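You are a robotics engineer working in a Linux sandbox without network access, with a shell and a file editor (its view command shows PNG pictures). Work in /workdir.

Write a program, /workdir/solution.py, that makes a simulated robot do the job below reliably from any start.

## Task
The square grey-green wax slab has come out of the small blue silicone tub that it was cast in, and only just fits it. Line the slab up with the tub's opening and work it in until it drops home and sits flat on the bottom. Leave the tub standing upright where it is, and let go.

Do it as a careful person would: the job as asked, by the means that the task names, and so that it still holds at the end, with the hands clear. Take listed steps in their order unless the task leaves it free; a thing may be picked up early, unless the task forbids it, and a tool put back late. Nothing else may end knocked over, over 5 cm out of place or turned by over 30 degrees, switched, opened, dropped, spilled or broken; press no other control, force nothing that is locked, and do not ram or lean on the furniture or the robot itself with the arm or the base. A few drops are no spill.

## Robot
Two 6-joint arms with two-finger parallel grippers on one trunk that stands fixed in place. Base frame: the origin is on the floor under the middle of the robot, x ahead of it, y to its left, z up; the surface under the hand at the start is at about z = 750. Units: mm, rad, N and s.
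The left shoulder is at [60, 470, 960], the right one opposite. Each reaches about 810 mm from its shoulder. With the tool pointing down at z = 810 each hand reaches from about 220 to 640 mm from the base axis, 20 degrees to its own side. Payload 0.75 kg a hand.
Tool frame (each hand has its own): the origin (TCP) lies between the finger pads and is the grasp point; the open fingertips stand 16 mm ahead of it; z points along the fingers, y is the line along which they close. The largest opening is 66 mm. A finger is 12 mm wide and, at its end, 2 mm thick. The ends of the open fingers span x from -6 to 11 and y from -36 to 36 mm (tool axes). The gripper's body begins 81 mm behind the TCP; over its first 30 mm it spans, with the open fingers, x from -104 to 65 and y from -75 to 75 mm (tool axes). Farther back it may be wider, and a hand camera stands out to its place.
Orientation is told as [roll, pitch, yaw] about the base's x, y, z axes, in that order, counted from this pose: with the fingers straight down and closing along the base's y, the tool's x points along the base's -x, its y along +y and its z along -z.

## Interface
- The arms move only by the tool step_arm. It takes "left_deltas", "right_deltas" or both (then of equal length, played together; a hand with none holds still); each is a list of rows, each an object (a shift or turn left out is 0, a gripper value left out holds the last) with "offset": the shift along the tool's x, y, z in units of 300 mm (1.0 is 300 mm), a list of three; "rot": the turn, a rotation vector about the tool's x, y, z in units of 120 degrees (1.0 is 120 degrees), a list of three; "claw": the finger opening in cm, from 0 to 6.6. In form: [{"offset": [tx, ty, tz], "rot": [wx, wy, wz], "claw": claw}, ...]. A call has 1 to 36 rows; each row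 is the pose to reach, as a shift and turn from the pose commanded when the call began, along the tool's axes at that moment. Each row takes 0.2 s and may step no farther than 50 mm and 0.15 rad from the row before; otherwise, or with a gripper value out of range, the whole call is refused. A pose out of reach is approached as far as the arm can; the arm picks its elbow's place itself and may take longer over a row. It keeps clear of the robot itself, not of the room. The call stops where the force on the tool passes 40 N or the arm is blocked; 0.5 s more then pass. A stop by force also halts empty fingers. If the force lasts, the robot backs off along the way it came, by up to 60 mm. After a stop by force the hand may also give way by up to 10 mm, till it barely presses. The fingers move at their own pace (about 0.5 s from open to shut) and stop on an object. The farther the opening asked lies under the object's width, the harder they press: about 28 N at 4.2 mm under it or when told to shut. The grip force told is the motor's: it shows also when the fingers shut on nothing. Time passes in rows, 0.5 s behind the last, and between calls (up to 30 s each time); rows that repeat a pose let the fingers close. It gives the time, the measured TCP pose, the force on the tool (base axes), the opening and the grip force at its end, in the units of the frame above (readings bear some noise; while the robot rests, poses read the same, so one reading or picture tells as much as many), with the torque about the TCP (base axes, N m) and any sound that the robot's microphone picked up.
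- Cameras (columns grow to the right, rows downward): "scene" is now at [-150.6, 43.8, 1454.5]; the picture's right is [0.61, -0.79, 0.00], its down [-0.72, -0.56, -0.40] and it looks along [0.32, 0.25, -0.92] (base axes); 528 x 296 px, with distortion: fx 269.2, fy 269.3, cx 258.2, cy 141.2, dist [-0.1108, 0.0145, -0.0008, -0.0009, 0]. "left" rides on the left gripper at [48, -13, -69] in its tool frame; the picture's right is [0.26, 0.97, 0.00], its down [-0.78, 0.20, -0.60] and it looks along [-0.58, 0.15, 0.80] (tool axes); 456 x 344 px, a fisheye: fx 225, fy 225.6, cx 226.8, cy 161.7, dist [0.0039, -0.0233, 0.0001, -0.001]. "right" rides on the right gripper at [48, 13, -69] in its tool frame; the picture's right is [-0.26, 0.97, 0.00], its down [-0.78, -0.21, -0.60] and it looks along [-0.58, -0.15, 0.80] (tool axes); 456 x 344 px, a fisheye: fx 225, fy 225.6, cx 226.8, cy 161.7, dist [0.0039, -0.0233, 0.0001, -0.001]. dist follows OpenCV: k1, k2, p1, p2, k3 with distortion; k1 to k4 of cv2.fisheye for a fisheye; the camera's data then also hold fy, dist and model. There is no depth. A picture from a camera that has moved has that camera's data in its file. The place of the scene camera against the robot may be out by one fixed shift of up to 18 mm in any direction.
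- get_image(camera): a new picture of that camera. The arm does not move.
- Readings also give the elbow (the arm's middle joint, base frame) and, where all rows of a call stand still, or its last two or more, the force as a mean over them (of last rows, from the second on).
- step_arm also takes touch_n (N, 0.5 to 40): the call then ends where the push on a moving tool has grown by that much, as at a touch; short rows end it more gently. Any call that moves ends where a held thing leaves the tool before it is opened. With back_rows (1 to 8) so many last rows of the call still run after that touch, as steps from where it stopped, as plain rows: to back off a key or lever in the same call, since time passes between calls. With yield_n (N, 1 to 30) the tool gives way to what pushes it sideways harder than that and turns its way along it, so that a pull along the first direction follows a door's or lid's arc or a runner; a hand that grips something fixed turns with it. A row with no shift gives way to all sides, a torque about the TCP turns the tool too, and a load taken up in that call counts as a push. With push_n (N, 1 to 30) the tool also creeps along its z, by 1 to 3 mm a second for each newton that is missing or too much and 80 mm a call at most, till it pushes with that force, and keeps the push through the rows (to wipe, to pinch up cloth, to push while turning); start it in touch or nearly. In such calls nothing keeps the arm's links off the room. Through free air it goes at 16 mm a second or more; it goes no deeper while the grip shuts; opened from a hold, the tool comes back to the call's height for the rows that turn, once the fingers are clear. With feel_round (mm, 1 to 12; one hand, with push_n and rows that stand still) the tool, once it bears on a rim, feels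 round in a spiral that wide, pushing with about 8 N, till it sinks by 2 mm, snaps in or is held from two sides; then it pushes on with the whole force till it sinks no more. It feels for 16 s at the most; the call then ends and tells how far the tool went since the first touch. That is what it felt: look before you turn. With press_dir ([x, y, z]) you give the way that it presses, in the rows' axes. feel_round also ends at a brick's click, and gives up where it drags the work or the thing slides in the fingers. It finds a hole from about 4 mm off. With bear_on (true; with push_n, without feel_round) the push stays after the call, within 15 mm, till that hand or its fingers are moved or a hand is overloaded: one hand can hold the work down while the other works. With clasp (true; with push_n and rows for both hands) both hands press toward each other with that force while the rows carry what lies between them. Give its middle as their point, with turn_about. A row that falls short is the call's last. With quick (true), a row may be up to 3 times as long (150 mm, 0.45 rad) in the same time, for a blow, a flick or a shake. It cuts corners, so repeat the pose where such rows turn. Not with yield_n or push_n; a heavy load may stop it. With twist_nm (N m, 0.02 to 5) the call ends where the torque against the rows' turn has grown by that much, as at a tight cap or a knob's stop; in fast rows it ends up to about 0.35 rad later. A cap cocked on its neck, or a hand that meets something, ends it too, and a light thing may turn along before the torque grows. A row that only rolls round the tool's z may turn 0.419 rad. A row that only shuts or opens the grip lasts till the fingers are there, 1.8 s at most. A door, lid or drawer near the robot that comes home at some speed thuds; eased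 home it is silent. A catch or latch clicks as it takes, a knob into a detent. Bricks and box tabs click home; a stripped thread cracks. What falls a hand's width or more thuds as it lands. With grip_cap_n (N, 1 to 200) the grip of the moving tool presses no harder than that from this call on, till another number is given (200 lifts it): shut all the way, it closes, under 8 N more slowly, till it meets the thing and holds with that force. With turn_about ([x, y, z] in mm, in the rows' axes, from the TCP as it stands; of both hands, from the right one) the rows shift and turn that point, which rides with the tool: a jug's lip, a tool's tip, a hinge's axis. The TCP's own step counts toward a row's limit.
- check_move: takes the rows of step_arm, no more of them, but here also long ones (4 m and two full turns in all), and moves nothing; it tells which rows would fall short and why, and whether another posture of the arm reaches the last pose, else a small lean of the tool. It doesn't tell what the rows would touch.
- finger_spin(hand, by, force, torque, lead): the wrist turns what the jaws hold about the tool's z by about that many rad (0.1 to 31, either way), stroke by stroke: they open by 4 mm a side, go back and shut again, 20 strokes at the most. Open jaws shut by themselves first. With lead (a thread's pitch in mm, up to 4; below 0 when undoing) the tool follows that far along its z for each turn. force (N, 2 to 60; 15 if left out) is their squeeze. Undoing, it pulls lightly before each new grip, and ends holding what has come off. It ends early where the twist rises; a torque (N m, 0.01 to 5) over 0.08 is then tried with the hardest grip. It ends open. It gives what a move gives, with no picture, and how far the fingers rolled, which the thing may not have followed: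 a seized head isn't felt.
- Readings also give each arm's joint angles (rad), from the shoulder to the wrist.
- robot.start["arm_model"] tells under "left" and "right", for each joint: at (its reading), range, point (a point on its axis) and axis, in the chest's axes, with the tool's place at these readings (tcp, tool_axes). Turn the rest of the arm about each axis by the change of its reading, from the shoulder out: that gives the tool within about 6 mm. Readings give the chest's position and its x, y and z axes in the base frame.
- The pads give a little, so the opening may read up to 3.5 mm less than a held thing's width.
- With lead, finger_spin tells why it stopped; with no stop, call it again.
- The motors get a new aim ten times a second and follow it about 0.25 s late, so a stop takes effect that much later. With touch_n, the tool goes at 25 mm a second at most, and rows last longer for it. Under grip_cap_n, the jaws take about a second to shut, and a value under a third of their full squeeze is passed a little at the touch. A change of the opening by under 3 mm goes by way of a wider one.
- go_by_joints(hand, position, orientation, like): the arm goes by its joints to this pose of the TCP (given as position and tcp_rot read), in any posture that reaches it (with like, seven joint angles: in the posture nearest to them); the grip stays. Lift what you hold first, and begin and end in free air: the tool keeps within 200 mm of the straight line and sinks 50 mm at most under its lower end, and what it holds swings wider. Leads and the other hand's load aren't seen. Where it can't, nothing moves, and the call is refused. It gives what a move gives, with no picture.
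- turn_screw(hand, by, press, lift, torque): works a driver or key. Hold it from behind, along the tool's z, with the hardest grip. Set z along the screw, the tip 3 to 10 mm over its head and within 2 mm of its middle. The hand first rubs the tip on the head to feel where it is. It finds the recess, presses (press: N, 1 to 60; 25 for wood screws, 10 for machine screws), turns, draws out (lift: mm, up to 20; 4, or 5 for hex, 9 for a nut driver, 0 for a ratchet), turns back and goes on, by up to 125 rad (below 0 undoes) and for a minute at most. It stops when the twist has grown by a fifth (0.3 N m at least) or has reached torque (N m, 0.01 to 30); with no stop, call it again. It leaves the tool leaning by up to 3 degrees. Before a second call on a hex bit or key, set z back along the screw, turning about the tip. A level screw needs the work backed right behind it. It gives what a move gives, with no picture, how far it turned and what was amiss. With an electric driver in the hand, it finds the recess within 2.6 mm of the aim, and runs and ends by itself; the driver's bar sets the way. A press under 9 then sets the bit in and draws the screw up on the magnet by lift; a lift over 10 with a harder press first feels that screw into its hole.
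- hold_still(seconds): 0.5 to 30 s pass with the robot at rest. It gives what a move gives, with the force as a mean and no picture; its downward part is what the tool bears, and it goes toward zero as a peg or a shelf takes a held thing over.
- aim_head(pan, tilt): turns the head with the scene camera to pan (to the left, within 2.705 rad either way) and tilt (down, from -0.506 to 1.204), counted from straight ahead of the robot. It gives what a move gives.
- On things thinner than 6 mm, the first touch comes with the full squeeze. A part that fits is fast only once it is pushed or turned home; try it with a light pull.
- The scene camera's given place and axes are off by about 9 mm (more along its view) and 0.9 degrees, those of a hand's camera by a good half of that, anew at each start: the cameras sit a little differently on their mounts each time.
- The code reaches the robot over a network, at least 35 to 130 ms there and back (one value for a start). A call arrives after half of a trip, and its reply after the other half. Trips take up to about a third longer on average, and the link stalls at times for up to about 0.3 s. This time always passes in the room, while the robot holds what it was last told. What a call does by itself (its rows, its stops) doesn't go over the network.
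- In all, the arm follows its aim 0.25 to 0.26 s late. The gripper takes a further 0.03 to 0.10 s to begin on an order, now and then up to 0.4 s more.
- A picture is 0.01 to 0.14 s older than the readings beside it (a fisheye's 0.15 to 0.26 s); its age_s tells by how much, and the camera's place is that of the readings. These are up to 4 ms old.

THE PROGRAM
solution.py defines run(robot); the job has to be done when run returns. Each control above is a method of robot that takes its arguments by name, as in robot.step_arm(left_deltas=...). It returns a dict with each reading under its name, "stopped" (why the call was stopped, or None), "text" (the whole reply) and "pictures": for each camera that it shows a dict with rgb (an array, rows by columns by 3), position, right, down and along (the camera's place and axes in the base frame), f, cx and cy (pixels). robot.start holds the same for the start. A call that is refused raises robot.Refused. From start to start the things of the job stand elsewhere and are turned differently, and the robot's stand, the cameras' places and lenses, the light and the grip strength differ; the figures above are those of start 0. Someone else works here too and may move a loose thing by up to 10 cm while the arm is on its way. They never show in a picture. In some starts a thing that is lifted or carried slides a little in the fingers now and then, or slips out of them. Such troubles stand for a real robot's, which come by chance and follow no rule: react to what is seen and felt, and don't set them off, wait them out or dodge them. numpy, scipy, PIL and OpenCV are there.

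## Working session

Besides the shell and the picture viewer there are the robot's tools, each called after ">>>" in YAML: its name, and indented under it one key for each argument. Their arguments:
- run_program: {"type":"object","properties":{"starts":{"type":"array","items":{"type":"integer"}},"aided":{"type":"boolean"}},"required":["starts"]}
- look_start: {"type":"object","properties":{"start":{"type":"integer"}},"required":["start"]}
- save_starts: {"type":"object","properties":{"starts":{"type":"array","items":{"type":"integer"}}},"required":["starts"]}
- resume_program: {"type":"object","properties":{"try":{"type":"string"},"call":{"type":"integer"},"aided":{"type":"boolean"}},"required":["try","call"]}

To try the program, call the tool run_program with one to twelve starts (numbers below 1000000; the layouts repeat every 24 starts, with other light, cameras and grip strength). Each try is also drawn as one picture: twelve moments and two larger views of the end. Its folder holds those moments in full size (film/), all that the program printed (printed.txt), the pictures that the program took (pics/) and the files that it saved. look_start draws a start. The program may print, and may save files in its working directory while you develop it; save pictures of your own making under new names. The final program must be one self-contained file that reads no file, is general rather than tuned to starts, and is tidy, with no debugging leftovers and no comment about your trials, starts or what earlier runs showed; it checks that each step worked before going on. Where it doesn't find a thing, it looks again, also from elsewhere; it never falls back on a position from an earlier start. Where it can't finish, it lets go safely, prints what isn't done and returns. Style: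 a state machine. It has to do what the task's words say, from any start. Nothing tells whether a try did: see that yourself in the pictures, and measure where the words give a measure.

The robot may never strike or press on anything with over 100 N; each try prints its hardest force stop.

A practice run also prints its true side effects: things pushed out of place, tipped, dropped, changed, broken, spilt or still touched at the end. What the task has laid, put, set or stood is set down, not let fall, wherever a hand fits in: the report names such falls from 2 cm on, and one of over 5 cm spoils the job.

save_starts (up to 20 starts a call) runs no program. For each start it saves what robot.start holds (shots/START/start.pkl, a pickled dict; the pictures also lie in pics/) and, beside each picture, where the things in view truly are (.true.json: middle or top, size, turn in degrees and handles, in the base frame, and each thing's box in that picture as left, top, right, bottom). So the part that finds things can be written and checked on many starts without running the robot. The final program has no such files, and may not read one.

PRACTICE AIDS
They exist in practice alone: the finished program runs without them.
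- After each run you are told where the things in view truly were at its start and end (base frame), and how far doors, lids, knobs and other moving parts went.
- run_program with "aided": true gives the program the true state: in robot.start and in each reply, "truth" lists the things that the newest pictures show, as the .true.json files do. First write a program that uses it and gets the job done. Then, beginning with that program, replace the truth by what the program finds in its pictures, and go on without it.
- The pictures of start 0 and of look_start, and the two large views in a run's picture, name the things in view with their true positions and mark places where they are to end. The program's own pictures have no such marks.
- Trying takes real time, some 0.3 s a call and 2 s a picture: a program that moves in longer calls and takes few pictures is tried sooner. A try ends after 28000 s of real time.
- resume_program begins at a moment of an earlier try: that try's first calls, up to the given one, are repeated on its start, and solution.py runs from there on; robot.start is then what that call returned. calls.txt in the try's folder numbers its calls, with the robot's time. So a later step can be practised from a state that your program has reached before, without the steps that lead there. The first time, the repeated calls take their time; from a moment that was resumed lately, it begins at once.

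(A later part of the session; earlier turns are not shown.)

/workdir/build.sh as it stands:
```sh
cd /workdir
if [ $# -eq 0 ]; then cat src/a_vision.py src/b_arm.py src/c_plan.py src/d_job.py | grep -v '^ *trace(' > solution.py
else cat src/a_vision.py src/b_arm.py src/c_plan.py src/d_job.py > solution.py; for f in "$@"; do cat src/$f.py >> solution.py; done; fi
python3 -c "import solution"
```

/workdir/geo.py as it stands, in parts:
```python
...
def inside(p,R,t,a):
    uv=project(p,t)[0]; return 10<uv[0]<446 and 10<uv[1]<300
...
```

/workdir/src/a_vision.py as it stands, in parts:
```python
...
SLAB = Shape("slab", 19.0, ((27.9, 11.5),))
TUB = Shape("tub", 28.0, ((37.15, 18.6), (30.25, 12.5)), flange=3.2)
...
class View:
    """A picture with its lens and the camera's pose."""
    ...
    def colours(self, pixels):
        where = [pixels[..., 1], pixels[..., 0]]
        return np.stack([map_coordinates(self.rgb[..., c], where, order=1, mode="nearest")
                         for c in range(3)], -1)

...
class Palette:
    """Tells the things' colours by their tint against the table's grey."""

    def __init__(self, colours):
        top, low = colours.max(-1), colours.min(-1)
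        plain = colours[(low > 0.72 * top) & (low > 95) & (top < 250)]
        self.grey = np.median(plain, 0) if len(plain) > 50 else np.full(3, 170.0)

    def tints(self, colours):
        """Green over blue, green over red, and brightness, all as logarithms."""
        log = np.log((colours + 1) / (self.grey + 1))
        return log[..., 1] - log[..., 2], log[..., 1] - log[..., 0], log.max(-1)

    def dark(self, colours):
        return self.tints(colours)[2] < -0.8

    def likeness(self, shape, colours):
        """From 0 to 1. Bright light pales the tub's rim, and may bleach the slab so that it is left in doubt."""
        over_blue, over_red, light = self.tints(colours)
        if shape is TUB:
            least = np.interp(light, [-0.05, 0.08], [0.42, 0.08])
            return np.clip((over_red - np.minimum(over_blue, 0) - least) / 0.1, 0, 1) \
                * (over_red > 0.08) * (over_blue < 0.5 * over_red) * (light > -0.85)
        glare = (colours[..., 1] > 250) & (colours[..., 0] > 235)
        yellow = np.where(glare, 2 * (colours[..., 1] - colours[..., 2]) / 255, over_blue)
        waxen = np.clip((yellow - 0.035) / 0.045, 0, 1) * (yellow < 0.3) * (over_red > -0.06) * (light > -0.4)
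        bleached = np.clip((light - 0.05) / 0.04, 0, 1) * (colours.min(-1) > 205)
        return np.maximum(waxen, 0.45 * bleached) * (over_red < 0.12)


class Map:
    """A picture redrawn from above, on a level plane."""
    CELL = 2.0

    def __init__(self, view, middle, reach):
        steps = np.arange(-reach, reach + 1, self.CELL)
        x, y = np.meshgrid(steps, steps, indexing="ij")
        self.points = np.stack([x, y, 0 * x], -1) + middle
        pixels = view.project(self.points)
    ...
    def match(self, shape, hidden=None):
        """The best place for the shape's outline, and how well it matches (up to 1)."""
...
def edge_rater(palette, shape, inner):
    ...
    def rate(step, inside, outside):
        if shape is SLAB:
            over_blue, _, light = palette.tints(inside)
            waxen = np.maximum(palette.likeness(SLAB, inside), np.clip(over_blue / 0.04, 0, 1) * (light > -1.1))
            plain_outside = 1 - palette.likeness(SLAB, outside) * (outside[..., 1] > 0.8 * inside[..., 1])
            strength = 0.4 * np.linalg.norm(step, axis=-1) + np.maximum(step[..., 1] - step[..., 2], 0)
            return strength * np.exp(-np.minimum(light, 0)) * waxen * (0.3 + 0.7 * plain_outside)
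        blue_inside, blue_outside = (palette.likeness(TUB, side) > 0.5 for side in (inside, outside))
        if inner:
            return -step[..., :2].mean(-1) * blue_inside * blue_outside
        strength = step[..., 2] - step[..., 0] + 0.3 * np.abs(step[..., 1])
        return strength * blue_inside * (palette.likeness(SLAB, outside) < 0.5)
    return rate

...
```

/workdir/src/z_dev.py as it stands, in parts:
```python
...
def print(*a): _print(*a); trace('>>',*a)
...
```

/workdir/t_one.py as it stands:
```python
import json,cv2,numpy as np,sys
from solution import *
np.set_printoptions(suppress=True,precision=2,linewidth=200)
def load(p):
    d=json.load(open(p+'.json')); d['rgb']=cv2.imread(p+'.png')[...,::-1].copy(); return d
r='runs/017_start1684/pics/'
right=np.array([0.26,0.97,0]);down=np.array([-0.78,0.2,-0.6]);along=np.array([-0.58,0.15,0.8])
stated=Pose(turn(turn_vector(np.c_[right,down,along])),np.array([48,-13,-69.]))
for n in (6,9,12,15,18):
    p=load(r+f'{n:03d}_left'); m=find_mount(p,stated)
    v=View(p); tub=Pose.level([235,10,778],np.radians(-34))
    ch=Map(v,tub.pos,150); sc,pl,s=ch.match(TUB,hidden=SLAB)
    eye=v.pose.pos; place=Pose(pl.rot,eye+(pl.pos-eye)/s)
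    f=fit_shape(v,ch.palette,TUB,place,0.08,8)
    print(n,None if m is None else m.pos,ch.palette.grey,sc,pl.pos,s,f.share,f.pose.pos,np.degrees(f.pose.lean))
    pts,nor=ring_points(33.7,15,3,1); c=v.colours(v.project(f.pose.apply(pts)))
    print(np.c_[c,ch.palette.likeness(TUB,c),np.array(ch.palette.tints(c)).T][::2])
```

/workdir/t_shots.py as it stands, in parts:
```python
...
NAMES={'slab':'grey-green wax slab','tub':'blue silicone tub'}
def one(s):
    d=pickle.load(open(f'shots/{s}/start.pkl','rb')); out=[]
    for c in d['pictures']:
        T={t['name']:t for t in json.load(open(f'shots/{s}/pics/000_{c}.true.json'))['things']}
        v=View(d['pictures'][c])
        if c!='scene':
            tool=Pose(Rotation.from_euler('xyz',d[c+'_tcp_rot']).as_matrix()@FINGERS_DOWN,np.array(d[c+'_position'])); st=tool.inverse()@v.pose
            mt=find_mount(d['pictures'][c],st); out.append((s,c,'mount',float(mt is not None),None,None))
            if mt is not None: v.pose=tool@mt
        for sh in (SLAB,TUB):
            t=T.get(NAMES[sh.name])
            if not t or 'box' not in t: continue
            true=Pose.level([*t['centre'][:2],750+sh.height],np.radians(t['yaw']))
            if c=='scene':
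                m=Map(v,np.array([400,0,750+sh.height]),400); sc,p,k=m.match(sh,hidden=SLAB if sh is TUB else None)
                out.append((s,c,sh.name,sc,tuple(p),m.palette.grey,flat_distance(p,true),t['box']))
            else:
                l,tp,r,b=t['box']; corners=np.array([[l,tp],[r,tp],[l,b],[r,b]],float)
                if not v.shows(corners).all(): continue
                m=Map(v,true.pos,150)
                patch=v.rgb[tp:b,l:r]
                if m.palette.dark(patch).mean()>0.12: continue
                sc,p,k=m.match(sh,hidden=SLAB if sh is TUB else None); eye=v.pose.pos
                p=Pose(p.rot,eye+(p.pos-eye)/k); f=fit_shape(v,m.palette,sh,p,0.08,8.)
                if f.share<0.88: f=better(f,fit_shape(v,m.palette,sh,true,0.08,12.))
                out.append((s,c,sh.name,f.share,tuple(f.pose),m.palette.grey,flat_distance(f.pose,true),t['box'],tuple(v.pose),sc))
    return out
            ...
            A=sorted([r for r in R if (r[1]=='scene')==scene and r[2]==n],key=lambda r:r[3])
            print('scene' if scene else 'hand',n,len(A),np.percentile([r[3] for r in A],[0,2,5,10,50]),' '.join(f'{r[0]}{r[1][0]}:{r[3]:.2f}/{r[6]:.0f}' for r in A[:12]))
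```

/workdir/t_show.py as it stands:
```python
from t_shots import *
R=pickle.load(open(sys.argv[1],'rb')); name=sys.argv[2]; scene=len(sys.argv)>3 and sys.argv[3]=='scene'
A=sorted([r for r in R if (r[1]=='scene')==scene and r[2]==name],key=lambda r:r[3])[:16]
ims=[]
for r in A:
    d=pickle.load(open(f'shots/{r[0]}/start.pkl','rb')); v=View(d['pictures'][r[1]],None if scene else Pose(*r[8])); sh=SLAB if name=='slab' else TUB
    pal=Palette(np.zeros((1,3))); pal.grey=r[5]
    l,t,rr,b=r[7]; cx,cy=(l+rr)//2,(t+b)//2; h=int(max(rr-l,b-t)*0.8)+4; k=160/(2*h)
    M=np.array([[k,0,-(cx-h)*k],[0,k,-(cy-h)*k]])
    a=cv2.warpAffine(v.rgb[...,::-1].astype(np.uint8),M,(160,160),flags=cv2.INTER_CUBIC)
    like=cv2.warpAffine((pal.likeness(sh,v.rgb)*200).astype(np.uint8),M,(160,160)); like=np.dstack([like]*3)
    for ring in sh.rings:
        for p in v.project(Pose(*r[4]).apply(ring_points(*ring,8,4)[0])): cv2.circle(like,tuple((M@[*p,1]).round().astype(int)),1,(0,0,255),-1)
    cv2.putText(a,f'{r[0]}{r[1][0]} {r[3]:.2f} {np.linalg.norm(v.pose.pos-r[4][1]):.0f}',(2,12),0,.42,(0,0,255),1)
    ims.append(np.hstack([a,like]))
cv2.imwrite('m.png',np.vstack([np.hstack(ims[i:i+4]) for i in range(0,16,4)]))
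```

View /workdir/m1.png

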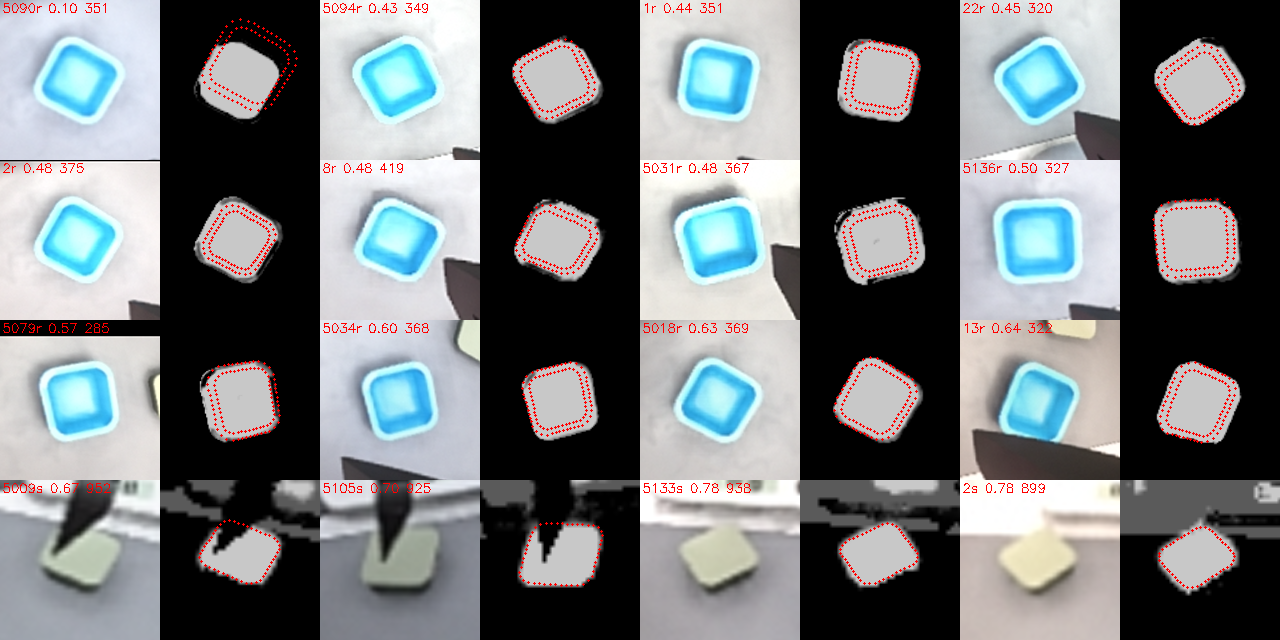

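```bash
cd /workdir; python3 - <<'EOF'
s=open('src/a_vision.py').read()
s=s.replace('''            return np.clip((over_red - np.minimum(over_blue, 0) - least) / 0.1, 0, 1) \\
                * (over_red > 0.08) * (over_blue < 0.5 * over_red) * (light > -0.85)
''','''            bluish = (over_red > 0.08) & ((over_blue < 0.5 * over_red) | (colours[..., 2] > 230)) & (light > -0.85)
            return np.clip((over_red - np.minimum(over_blue, 0) - least) / 0.1, 0, 1) * bluish
''')
s=s.replace('''        return strength * blue_inside * (palette.likeness(SLAB, outside) < 0.5)
''','''        rim_outside = blue_outside & (outside[..., 1] > inside[..., 1])
        return strength * blue_inside * ~rim_outside * (palette.likeness(SLAB, outside) < 0.5)
''')
open('src/a_vision.py','w').write(s)
EOF
sed -i "s/            if c=='scene':$/            if c=='scene' and len(sys.argv)>2: continue\n            if c=='scene':/" t_shots.py; sed -i "s/            print('scene' if scene else 'hand'/            if A: print('scene' if scene else 'hand'/" t_shots.py
python3 t_shots.py sh2.pkl hand; python3 t_show.py sh2.pkl tub
```

```text
mount missing []
hand slab 188 [0.65 0.83 0.87 0.9  1.  ] 5009l:0.65/6 5013r:0.78/9 5111r:0.80/17 5104r:0.82/33 5129l:0.83/5 5117r:0.85/8 5018r:0.86/31 5021r:0.87/7 5031r:0.87/18 5081r:0.87/24 5115r:0.87/17 20r:0.88/34
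hand tub 154 [0.13 0.51 0.69 0.8  1.  ] 5090r:0.13/16 8r:0.50/27 5094r:0.51/2 2r:0.51/24 5136r:0.51/9 5018r:0.64/26 5063l:0.67/30 5031r:0.68/18 5109r:0.70/8 5061l:0.70/22 5079r:0.74/14 5017r:0.76/19
```

View /workdir/m.png

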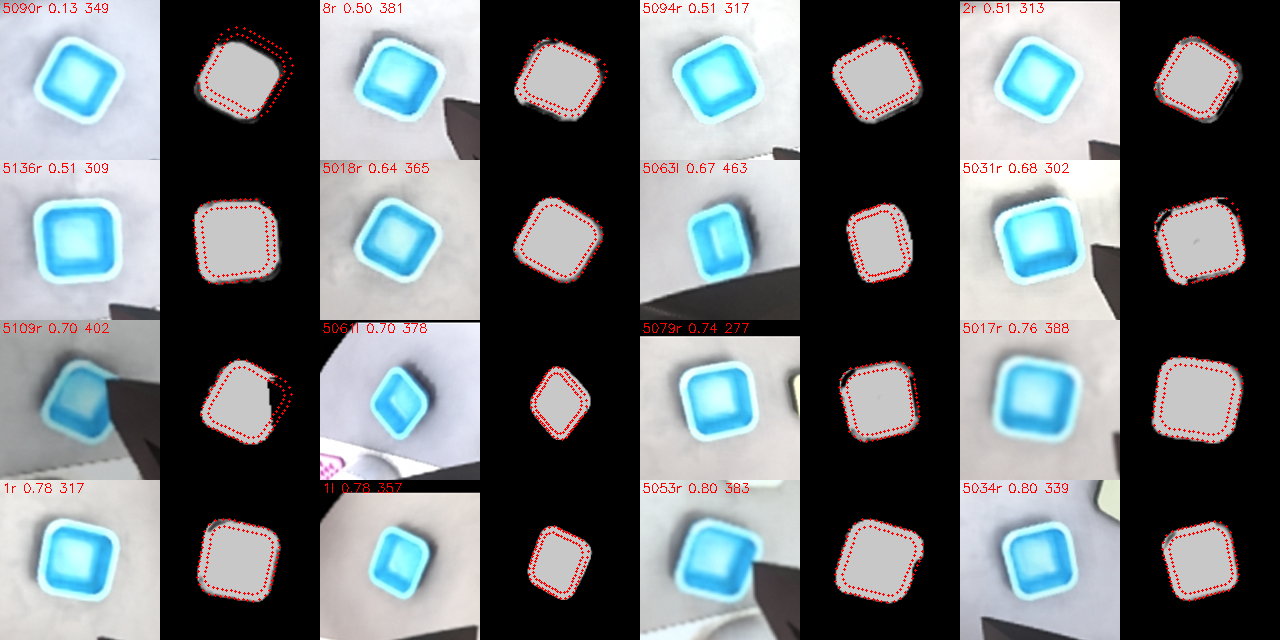

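```bash
cd /workdir; cat > t_p.py <<'EOF'
from t_shots import *
R=pickle.load(open('sh2.pkl','rb'))
for key in ((5090,'right'),(2,'right'),(5031,'right'),(5136,'right')):
    r=[r for r in R if r[:3]==key+('tub',)][0]
    d=pickle.load(open(f'shots/{r[0]}/start.pkl','rb')); v=View(d['pictures'][r[1]]); pal=Palette(np.zeros((1,3))); pal.grey=r[5]
    l,t,rr,b=r[7]; y=(t+b)//2; row=v.rgb[y,l-3:rr+6]; lk=pal.likeness(TUB,row); j=np.nonzero(lk>.5)[0][-1]
    print(key,pal.grey)
    seg=row[j-7:j+8]; print(np.c_[seg,lk[j-7:j+8]*100,np.array(pal.tints(seg)).T*100].round().astype(int).T)
EOF
python3 t_p.py
```

```text
(5090, 'right') [210.7  215.43 229.88]
[[ 67  69  72  79  86 109 152 201 223 229 229 218 206 207 210]
 [197 200 203 208 209 218 237 255 255 255 254 239 223 220 220]
 [251 253 253 253 248 246 255 255 255 255 255 250 238 236 237]
 [100 100 100 100 100 100 100 100  31   5   1   0   0   0   0]
 [-18 -17 -15 -13 -11  -6  -1   6   6   6   6   2   0  -1  -1]
 [105 103 101  94  86  67  42  21  11   9   8   7   6   4   2]
 [  9  10  10  10   8   7  10  17  17  17  16  10   3   3   3]]
(2, 'right') [233.43 227.18 226.21]
[[ 67  72  77  80  89 129 181 222 234 233 232 236 226 229 233]
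 [214 221 226 226 226 241 255 255 255 254 254 254 236 232 232]
 [253 255 255 252 245 253 255 255 255 255 255 255 239 235 235]
 [100 100 100 100 100 100 100  89  37  41  45  28   0   0   0]
 [-17 -15 -12 -11  -8  -5   0   0   0  -1  -1  -1  -2  -2  -2]
 [118 114 110 106  95  65  37  17  11  11  12  10   7   4   2]
 [ 11  12  12  11   8  11  12  12  12  12  12  12   5   4   4]]
(5031, 'right') [234.94 231.6  224.43]
[[ 60  67 104 164 188 207 218 233 219 225 229 231 230 232 231]
 [196 200 224 255 255 255 255 255 229 227 229 230 230 231 230]
 [251 243 249 255 255 255 255 255 225 222 223 224 224 225 224]
 [100 100 100 100 100 100 100  55   0   0   0   0   0   0   0]
 [-28 -23 -14  -3  -3  -3  -3  -3  -1  -1   0   0   0  -1   0]
 [119 110  78  45  32  22  17  10   6   2   1   1   1   1   1]
 [ 11   8  10  13  13  13  13  13   0  -1  -1   0   0   0   0]]
(5136, 'right') [205.43 205.63 215.63]
[[ 61  65  68  80 123 182 205 223 233 233 215 206 208 209 208]
 [189 193 193 196 220 255 255 255 255 255 232 216 214 213 213]
 [255 255 251 243 250 255 255 255 255 255 239 226 226 225 223]
 [100 100 100 100 100 100 100  53   9   9   0   0   0   0   0]
 [-25 -23 -21 -17  -8   5   5   5   5   5   2   0  -1  -1   0]
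 [112 108 103  89  58  33  22  13   9   9   7   5   3   2   2]
 [ 17  17  15  12  15  21  21  21  21  21  12   5   5   4   4]]
```

```bash
cd /workdir; python3 - <<'EOF'
s=open('src/a_vision.py').read()
old=s[s.index("    def likeness(self, shape, colours):"):s.index("class Map:")]
new='''    def likeness(self, shape, colours):
        """From 0 to 1. What the light has bleached may be either thing, and rates just under a half."""
        over_blue, over_red, light = self.tints(colours)
        bleached = 0.45 * np.clip((light - 0.05) / 0.03, 0, 1) * (colours.min(-1) > 205)
        if shape is TUB:
            least = np.interp(light, [-0.05, 0.08], [0.42, 0.08])
            bluish = (over_red > 0.08) & ((over_blue < 0.5 * over_red) | (colours[..., 2] > 230)) & (light > -0.85)
            blue = np.clip((over_red - np.minimum(over_blue, 0) - least) / 0.1, 0, 1) * bluish
            return np.maximum(blue, bleached * (over_red > 0.04))
        glare = (colours[..., 1] > 250) & (colours[..., 0] > 235)
        yellow = np.where(glare, 2 * (colours[..., 1] - colours[..., 2]) / 255, over_blue)
        waxen = np.clip((yellow - 0.035) / 0.045, 0, 1) * (yellow < 0.3) * (over_red > -0.06) * (light > -0.4)
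        return np.maximum(waxen, bleached) * (over_red < 0.12)


'''
s=s.replace(old,new)
s=s.replace("(palette.likeness(TUB, side) > 0.5 for side","(palette.likeness(TUB, side) > 0.4 for side")
s=s.replace("strength = step[..., 2] - step[..., 0] + 0.3 * np.abs(step[..., 1])","strength = step[..., 2] - step[..., 0] + 0.3 * np.abs(step[..., 1])\n        strength = np.maximum(strength, 0.6 * step[..., 1] * (inside.min(-1) > 205))")
open('src/a_vision.py','w').write(s)
EOF
python3 t_shots.py sh3.pkl hand; python3 t_one.py >/dev/null; echo OLD; (mkdir -p /tmp/old/src; cp bak/src2/*.py /tmp/old/src/; cp t_rel.py /tmp/old; ln -sfn /workdir/runs /tmp/old/runs; cd /tmp/old; python3 t_rel.py 1 3.2); echo NEW; python3 t_rel.py 1 3.2
```

```text
mount missing []
hand slab 188 [0.65 0.83 0.87 0.9  1.  ] 5009l:0.65/6 5013r:0.78/9 5111r:0.80/17 5104r:0.82/33 5129l:0.83/5 5018r:0.85/31 5117r:0.85/8 5021r:0.87/7 5031r:0.87/18 5081r:0.87/24 5115r:0.87/17 20r:0.88/34
hand tub 154 [0.61 0.7  0.76 0.83 1.  ] 2r:0.61/24 5090r:0.63/26 5063l:0.67/30 5109r:0.70/8 5061l:0.71/22 5018r:0.74/26 8r:0.76/25 5017r:0.76/19 5094r:0.76/4 5031r:0.77/18 1l:0.78/13 5053r:0.80/27
OLD
3.2 120 share mean/min/p10 0.89 0.65 0.76 zmed 0.09 xy rms 0.6 z rms 0.37
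    ('011_start19', 62) [ 1.87 -1.54 -0.63  0.65  0.64]
    ('011_start19', 49) [ 2.12 -1.28  0.19  0.68  0.62]
    ('010_start16', 23) [ 0.97 -0.91 -0.13  1.    1.  ]
    ('012_start629', 23) [ 0.84  0.43 -0.65  0.94  0.94]
NEW
3.2 120 share mean/min/p10 0.895 0.65 0.76 zmed 0.08 xy rms 0.59 z rms 0.37
    ('011_start19', 62) [ 1.81 -1.45 -0.59  0.65  0.65]
    ('011_start19', 49) [ 2.02 -1.15  0.2   0.72  0.66]
    ('010_start16', 23) [ 0.97 -0.91 -0.13  1.    1.  ]
    ('012_start629', 23) [ 0.84  0.43 -0.65  0.94  0.94]
```

```bash
cd /workdir; sh build.sh; python3 t_one.py | grep -v '^ *\[' | cut -c1-200; cat t_fall.py; cat > t_scene.py <<'EOF'
from t_shots import *
def sc(s):
    d=pickle.load(open(f'shots/{s}/start.pkl','rb')); v=View(d['pictures']['scene']); out=[]
    T={t['name']:t for t in json.load(open(f'shots/{s}/pics/000_scene.true.json'))['things']}
    for sh in (SLAB,TUB):
        m=Map(v,np.array([400,0,750+sh.height]),400); hid=SLAB if sh is TUB else None
        a,p,k=m.match(sh,hid); m.shown&=np.linalg.norm(m.points-p.pos,axis=-1)>55; b,p2,_=m.match(sh,hid)
        out+=[a,np.linalg.norm(p.pos[:2]-T[NAMES[sh.name]]['centre'][:2]),b]
    return [s]+out
if __name__=='__main__':
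    with Pool(2) as p: A=np.array(p.map(sc,sorted(map(int,os.listdir('shots')))))
    print('min',A.min(0),'\nmax',A.max(0),'\np5',np.percentile(A,5,axis=0),'\np95',np.percentile(A,95,axis=0))
EOF
python3 t_scene.py
```

```text
6 [ 48.79 -16.56 -77.94] [161.14 164.81 175.98] 0.8104042410850525 [249.  22. 778.] 1.0 1.0 [251.97  20.83 770.21] 3.5751473098233113
9 [ 48.66 -16.76 -77.95] [169.25 173.   184.75] 0.7945870161056519 [253.  24. 778.] 0.93 0.875 [256.26  24.7  770.67] 3.6255544165596345
12 [ 48.6  -16.53 -78.03] [177.93 184.49 197.2 ] 0.7988800406455994 [251.  22. 778.] 1.0 0.8630952380952381 [254.2   20.91 771.59] 3.8348075113921576
15 [ 48.65 -16.76 -77.94] [186.83 189.66 202.43] 0.8423005938529968 [249.  20. 778.] 1.0 1.0 [250.41  20.24 770.  ] 3.8183836004373646
18 [ 48.65 -16.8  -77.95] [179.42 181.46 193.37] 0.8235048055648804 [247.  16. 778.] 0.93 1.0 [247.73  16.2  770.74] 3.58640337474152
import sys,re,pickle,glob,cv2,time,numpy as np
from multiprocessing import Pool
def trace(*a): pass
runs=sys.argv[1:]
exec(open('ov.py').read().split("if __name__")[0])
for f in 'b_arm c_plan d_job'.split(): exec(open(f'src/{f}.py').read())
def one(a):
    run,n,pic,ft,T=a; t0=time.time()
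    view=View(pic,Pose(*ft[3])); tub=Pose(*ft[7]); f=sight_fallen(view,tub); p=f.pose
    s,t=([x for x in T if x['name']==k][0] for k in('grey-green wax slab','blue silicone tub'))
    c=p.pos-9.5*p.rot[:,2]-tub.pos+[0,0,14]
    print(run[5:],n,f'share {f.share:.2f} lean {np.degrees(p.lean):.0f} true {s["tilt"]} err',(c-(np.array(s['centre'])-t['centre'])).round(1),f'{time.time()-t0:.1f}s',flush=True)
    im=draw(view,[(outline(view,SLAB,p),(0,0,255),.8)],crop=(110,0,340,240),sc=2)[::-1,::-1].copy(); cv2.putText(im,f'{run[-6:]} {n}',(5,20),0,.6,(0,255,255),2)
    return cv2.resize(im,(287,300),interpolation=cv2.INTER_AREA)
C=[]
for run in runs:
    t=open(run+'/dev.txt').read(); pics,fits=load(run)
    for m in list(re.finditer(r'== inspect.*?#(\d+) pic',t,re.S))[:1]:
        n=int(m.group(1)); F=[f for f in fits if f[1]==n and f[2]=='tub']
        C.append((run,n,pics[n][3],max(F,key=lambda f:f[8]),pics[n][4]))
with Pool(2) as P: ims=P.map(one,C)
while len(ims)%4: ims.append(0*ims[0])
cv2.imwrite('m.png',np.vstack([np.hstack(ims[i:i+4]) for i in range(0,len(ims),4)]))
min [0.   0.67 1.   0.23 0.74 1.   0.32] 
max [5139.      0.93   54.74    0.59    0.93   55.01    0.45] 
p5 [8.15 0.79 4.02 0.26 0.79 3.68 0.37] 
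p95 [5130.85    0.9    36.01    0.49    0.92   37.64    0.44]
```

```bash
cd /workdir; cat > t_scene2.py <<'EOF'
from t_shots import *
def sc(s):
    d=pickle.load(open(f'shots/{s}/start.pkl','rb')); v=View(d['pictures']['scene'])
    m=Map(v,np.array([400,0,769]),400)
    a,p,k=m.match(SLAB); m.shown&=np.linalg.norm(m.points-p.pos,axis=-1)>55; b,p2,_=m.match(SLAB)
    return [s,a,b,*p2.pos[:2]]
if __name__=='__main__':
    with Pool(2) as p: A=np.array(p.map(sc,sorted(map(int,os.listdir('shots')))))
    print(A[np.argsort(-A[:,2])[:6]])
EOF
python3 t_scene2.py; cp t_scene2.py t_shots.py /tmp/old/; ln -sfn /workdir/shots /tmp/old/shots; cd /tmp/old; echo OLD; python3 t_scene2.py
```

```text
[[5025.      0.85    0.59  562.    382.  ]
 [  19.      0.85    0.59  594.    370.  ]
 [5078.      0.88    0.58  556.    380.  ]
 [5122.      0.85    0.55  592.    374.  ]
 [5045.      0.85    0.52  730.   -350.  ]
 [5052.      0.88    0.5   762.    190.  ]]
OLD
[[5025.      0.85    0.59  562.    382.  ]
 [  19.      0.85    0.59  594.    370.  ]
 [5078.      0.88    0.58  556.    380.  ]
 [5045.      0.85    0.57  730.   -350.  ]
 [5122.      0.85    0.56  584.    182.  ]
 [5134.      0.88    0.54  554.    218.  ]]
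```

```bash
cd /workdir; python3 t_fall.py $(ls -d runs/01[3-6]_* | while read r; do grep -q '== inspect' $r/dev.txt && grep -q 'return_to_tub' $r/dev.txt && echo $r; done) 2>&1 | cut -c1-120
```

```text
Traceback (most recent call last):
  File "/workdir/t_fall.py", line 20, in <module>
    C.append((run,n,pics[n][3],max(F,key=lambda f:f[8]),pics[n][4]))
                               ~~~^^^^^^^^^^^^^^^^^^^^^
ValueError: max() iterable argument is empty
```

```bash
cd /workdir; sed -i 's/        C.append((run,n/        if F: C.append((run,n/' t_fall.py; python3 t_fall.py $(ls -d runs/01[3-6]_* | while read r; do grep -q '== inspect' $r/dev.txt && grep -q 'return_to_tub' $r/dev.txt && echo $r; done) 2>&1 | cut -c1-120
```

```text
013_start240015 33 share 0.95 lean 31 true 32 err [ 0.9  0.7 -0.5] 0.2s
013_start242407 37 share 0.96 lean 28 true 33 err [ 0.3 -0.  -0.8] 0.2s
013_start247210 33 share 0.88 lean 38 true 41 err [-0.3  0.1  0.6] 4.7s
013_start244821 35 share 0.90 lean 33 true 34 err [0.2 0.7 0. ] 7.7s
013_start249616 33 share 0.95 lean 18 true 19 err [-0.3  0.3 -0.9] 4.4s
013_start252006 33 share 0.96 lean 0 true 0 err [-0.1  0.4  0.1] 0.2s
013_start254418 35 share 0.87 lean 45 true 46 err [-0.2  0.7 -0.7] 6.3s
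014_start256824 33 share 0.93 lean 45 true 44 err [ 0.4 -0.6 -0.6] 6.2s
013_start256800 33 share 1.00 lean 49 true 50 err [-0.2 -0.8 -0.6] 4.3s
014_start259226 33 share 0.98 lean 1 true 0 err [ 2.6 -0.1 -0.6] 5.5s
014_start254442 35 share 1.00 lean 37 true 38 err [-0.7  0.  -0.4] 5.3s
014_start261637 33 share 0.90 lean 0 true 0 err [ 0.1 -0.2 -0. ] 7.3s
014_start264028 35 share 0.92 lean 1 true 0 err [ 0.9 -0.8 -0.5] 6.7s
014_start268829 34 share 1.00 lean 0 true 0 err [-0.3  0.3 -0.6] 0.2s
014_start273635 34 share 0.87 lean 0 true 0 err [-1.3  1.2 -0.7] 3.9s
015_start254442 35 share 0.90 lean 47 true 47 err [-0.7  0.7 -0.4] 7.4s
016_start254442 35 share 0.95 lean 46 true 46 err [-1.1  0.3  0.2] 4.4s
016_start278439 33 share 0.98 lean 30 true 31 err [ 0.8 -0.4 -0.5] 0.2s
015_start273635 33 share 0.82 lean 0 true 0 err [-1.1  1.4 -1.3] 3.7s
015_start278439 33 share 0.95 lean 31 true 32 err [ 0.7  0.3 -0.5] 0.2s
016_start280826 34 share 0.85 lean 33 true 33 err [ 0.3  1.7 -1. ] 4.7s
```

```bash
cd /workdir; python3 - <<'EOF'
s=open('src/a_vision.py').read()
s=s.replace('''        strength = step[..., 2] - step[..., 0] + 0.3 * np.abs(step[..., 1])
        strength = np.maximum(strength, 0.6 * step[..., 1] * (inside.min(-1) > 205))
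''','''        strength = np.maximum(step[..., 2] - step[..., 0] + 0.3 * np.abs(step[..., 1]),
                              0.6 * step[..., 1] * (inside.min(-1) > Palette.PALE))
''')
s=s.replace("(colours.min(-1) > 205)","(colours.min(-1) > self.PALE)")
s=s.replace('''    """Tells the things' colours by their tint against the table's grey."""
''','''    """Tells the things' colours by their tint against the table's grey."""
    PALE = 205
''')
open('src/a_vision.py','w').write(s)
EOF
sed -n '/^class Palette/,/^class Map/p;/^def edge_rater/,/^def fit_shape/p' src/a_vision.py; sh build.sh z_dev
```

```text
class Palette:
    """Tells the things' colours by their tint against the table's grey."""
    PALE = 205

    def __init__(self, colours):
        top, low = colours.max(-1), colours.min(-1)
        plain = colours[(low > 0.72 * top) & (low > 95) & (top < 250)]
        self.grey = np.median(plain, 0) if len(plain) > 50 else np.full(3, 170.0)

    def tints(self, colours):
        """Green over blue, green over red, and brightness, all as logarithms."""
        log = np.log((colours + 1) / (self.grey + 1))
        return log[..., 1] - log[..., 2], log[..., 1] - log[..., 0], log.max(-1)

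    def dark(self, colours):
        return self.tints(colours)[2] < -0.8

    def likeness(self, shape, colours):
        """From 0 to 1. What the light has bleached may be either thing, and rates just under a half."""
        over_blue, over_red, light = self.tints(colours)
        bleached = 0.45 * np.clip((light - 0.05) / 0.03, 0, 1) * (colours.min(-1) > self.PALE)
        if shape is TUB:
            least = np.interp(light, [-0.05, 0.08], [0.42, 0.08])
            bluish = (over_red > 0.08) & ((over_blue < 0.5 * over_red) | (colours[..., 2] > 230)) & (light > -0.85)
            blue = np.clip((over_red - np.minimum(over_blue, 0) - least) / 0.1, 0, 1) * bluish
            return np.maximum(blue, bleached * (over_red > 0.04))
        glare = (colours[..., 1] > 250) & (colours[..., 0] > 235)
        yellow = np.where(glare, 2 * (colours[..., 1] - colours[..., 2]) / 255, over_blue)
        waxen = np.clip((yellow - 0.035) / 0.045, 0, 1) * (yellow < 0.3) * (over_red > -0.06) * (light > -0.4)
        return np.maximum(waxen, bleached) * (over_red < 0.12)


class Map:
def edge_rater(palette, shape, inner):
    """How a colour step counts as the shape's outer edge, or as the tub's inner one."""
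    def rate(step, inside, outside):
        if shape is SLAB:
            over_blue, _, light = palette.tints(inside)
            waxen = np.maximum(palette.likeness(SLAB, inside), np.clip(over_blue / 0.04, 0, 1) * (light > -1.1))
            plain_outside = 1 - palette.likeness(SLAB, outside) * (outside[..., 1] > 0.8 * inside[..., 1])
            strength = 0.4 * np.linalg.norm(step, axis=-1) + np.maximum(step[..., 1] - step[..., 2], 0)
            return strength * np.exp(-np.minimum(light, 0)) * waxen * (0.3 + 0.7 * plain_outside)
        blue_inside, blue_outside = (palette.likeness(TUB, side) > 0.4 for side in (inside, outside))
        if inner:
            return -step[..., :2].mean(-1) * blue_inside * blue_outside
        strength = np.maximum(step[..., 2] - step[..., 0] + 0.3 * np.abs(step[..., 1]),
                              0.6 * step[..., 1] * (inside.min(-1) > Palette.PALE))
        rim_outside = blue_outside & (outside[..., 1] > inside[..., 1])
        return strength * blue_inside * ~rim_outside * (palette.likeness(SLAB, outside) < 0.5)
    return rate


def fit_shape(view, palette, shape, guess, lean_doubt, height_doubt):
```

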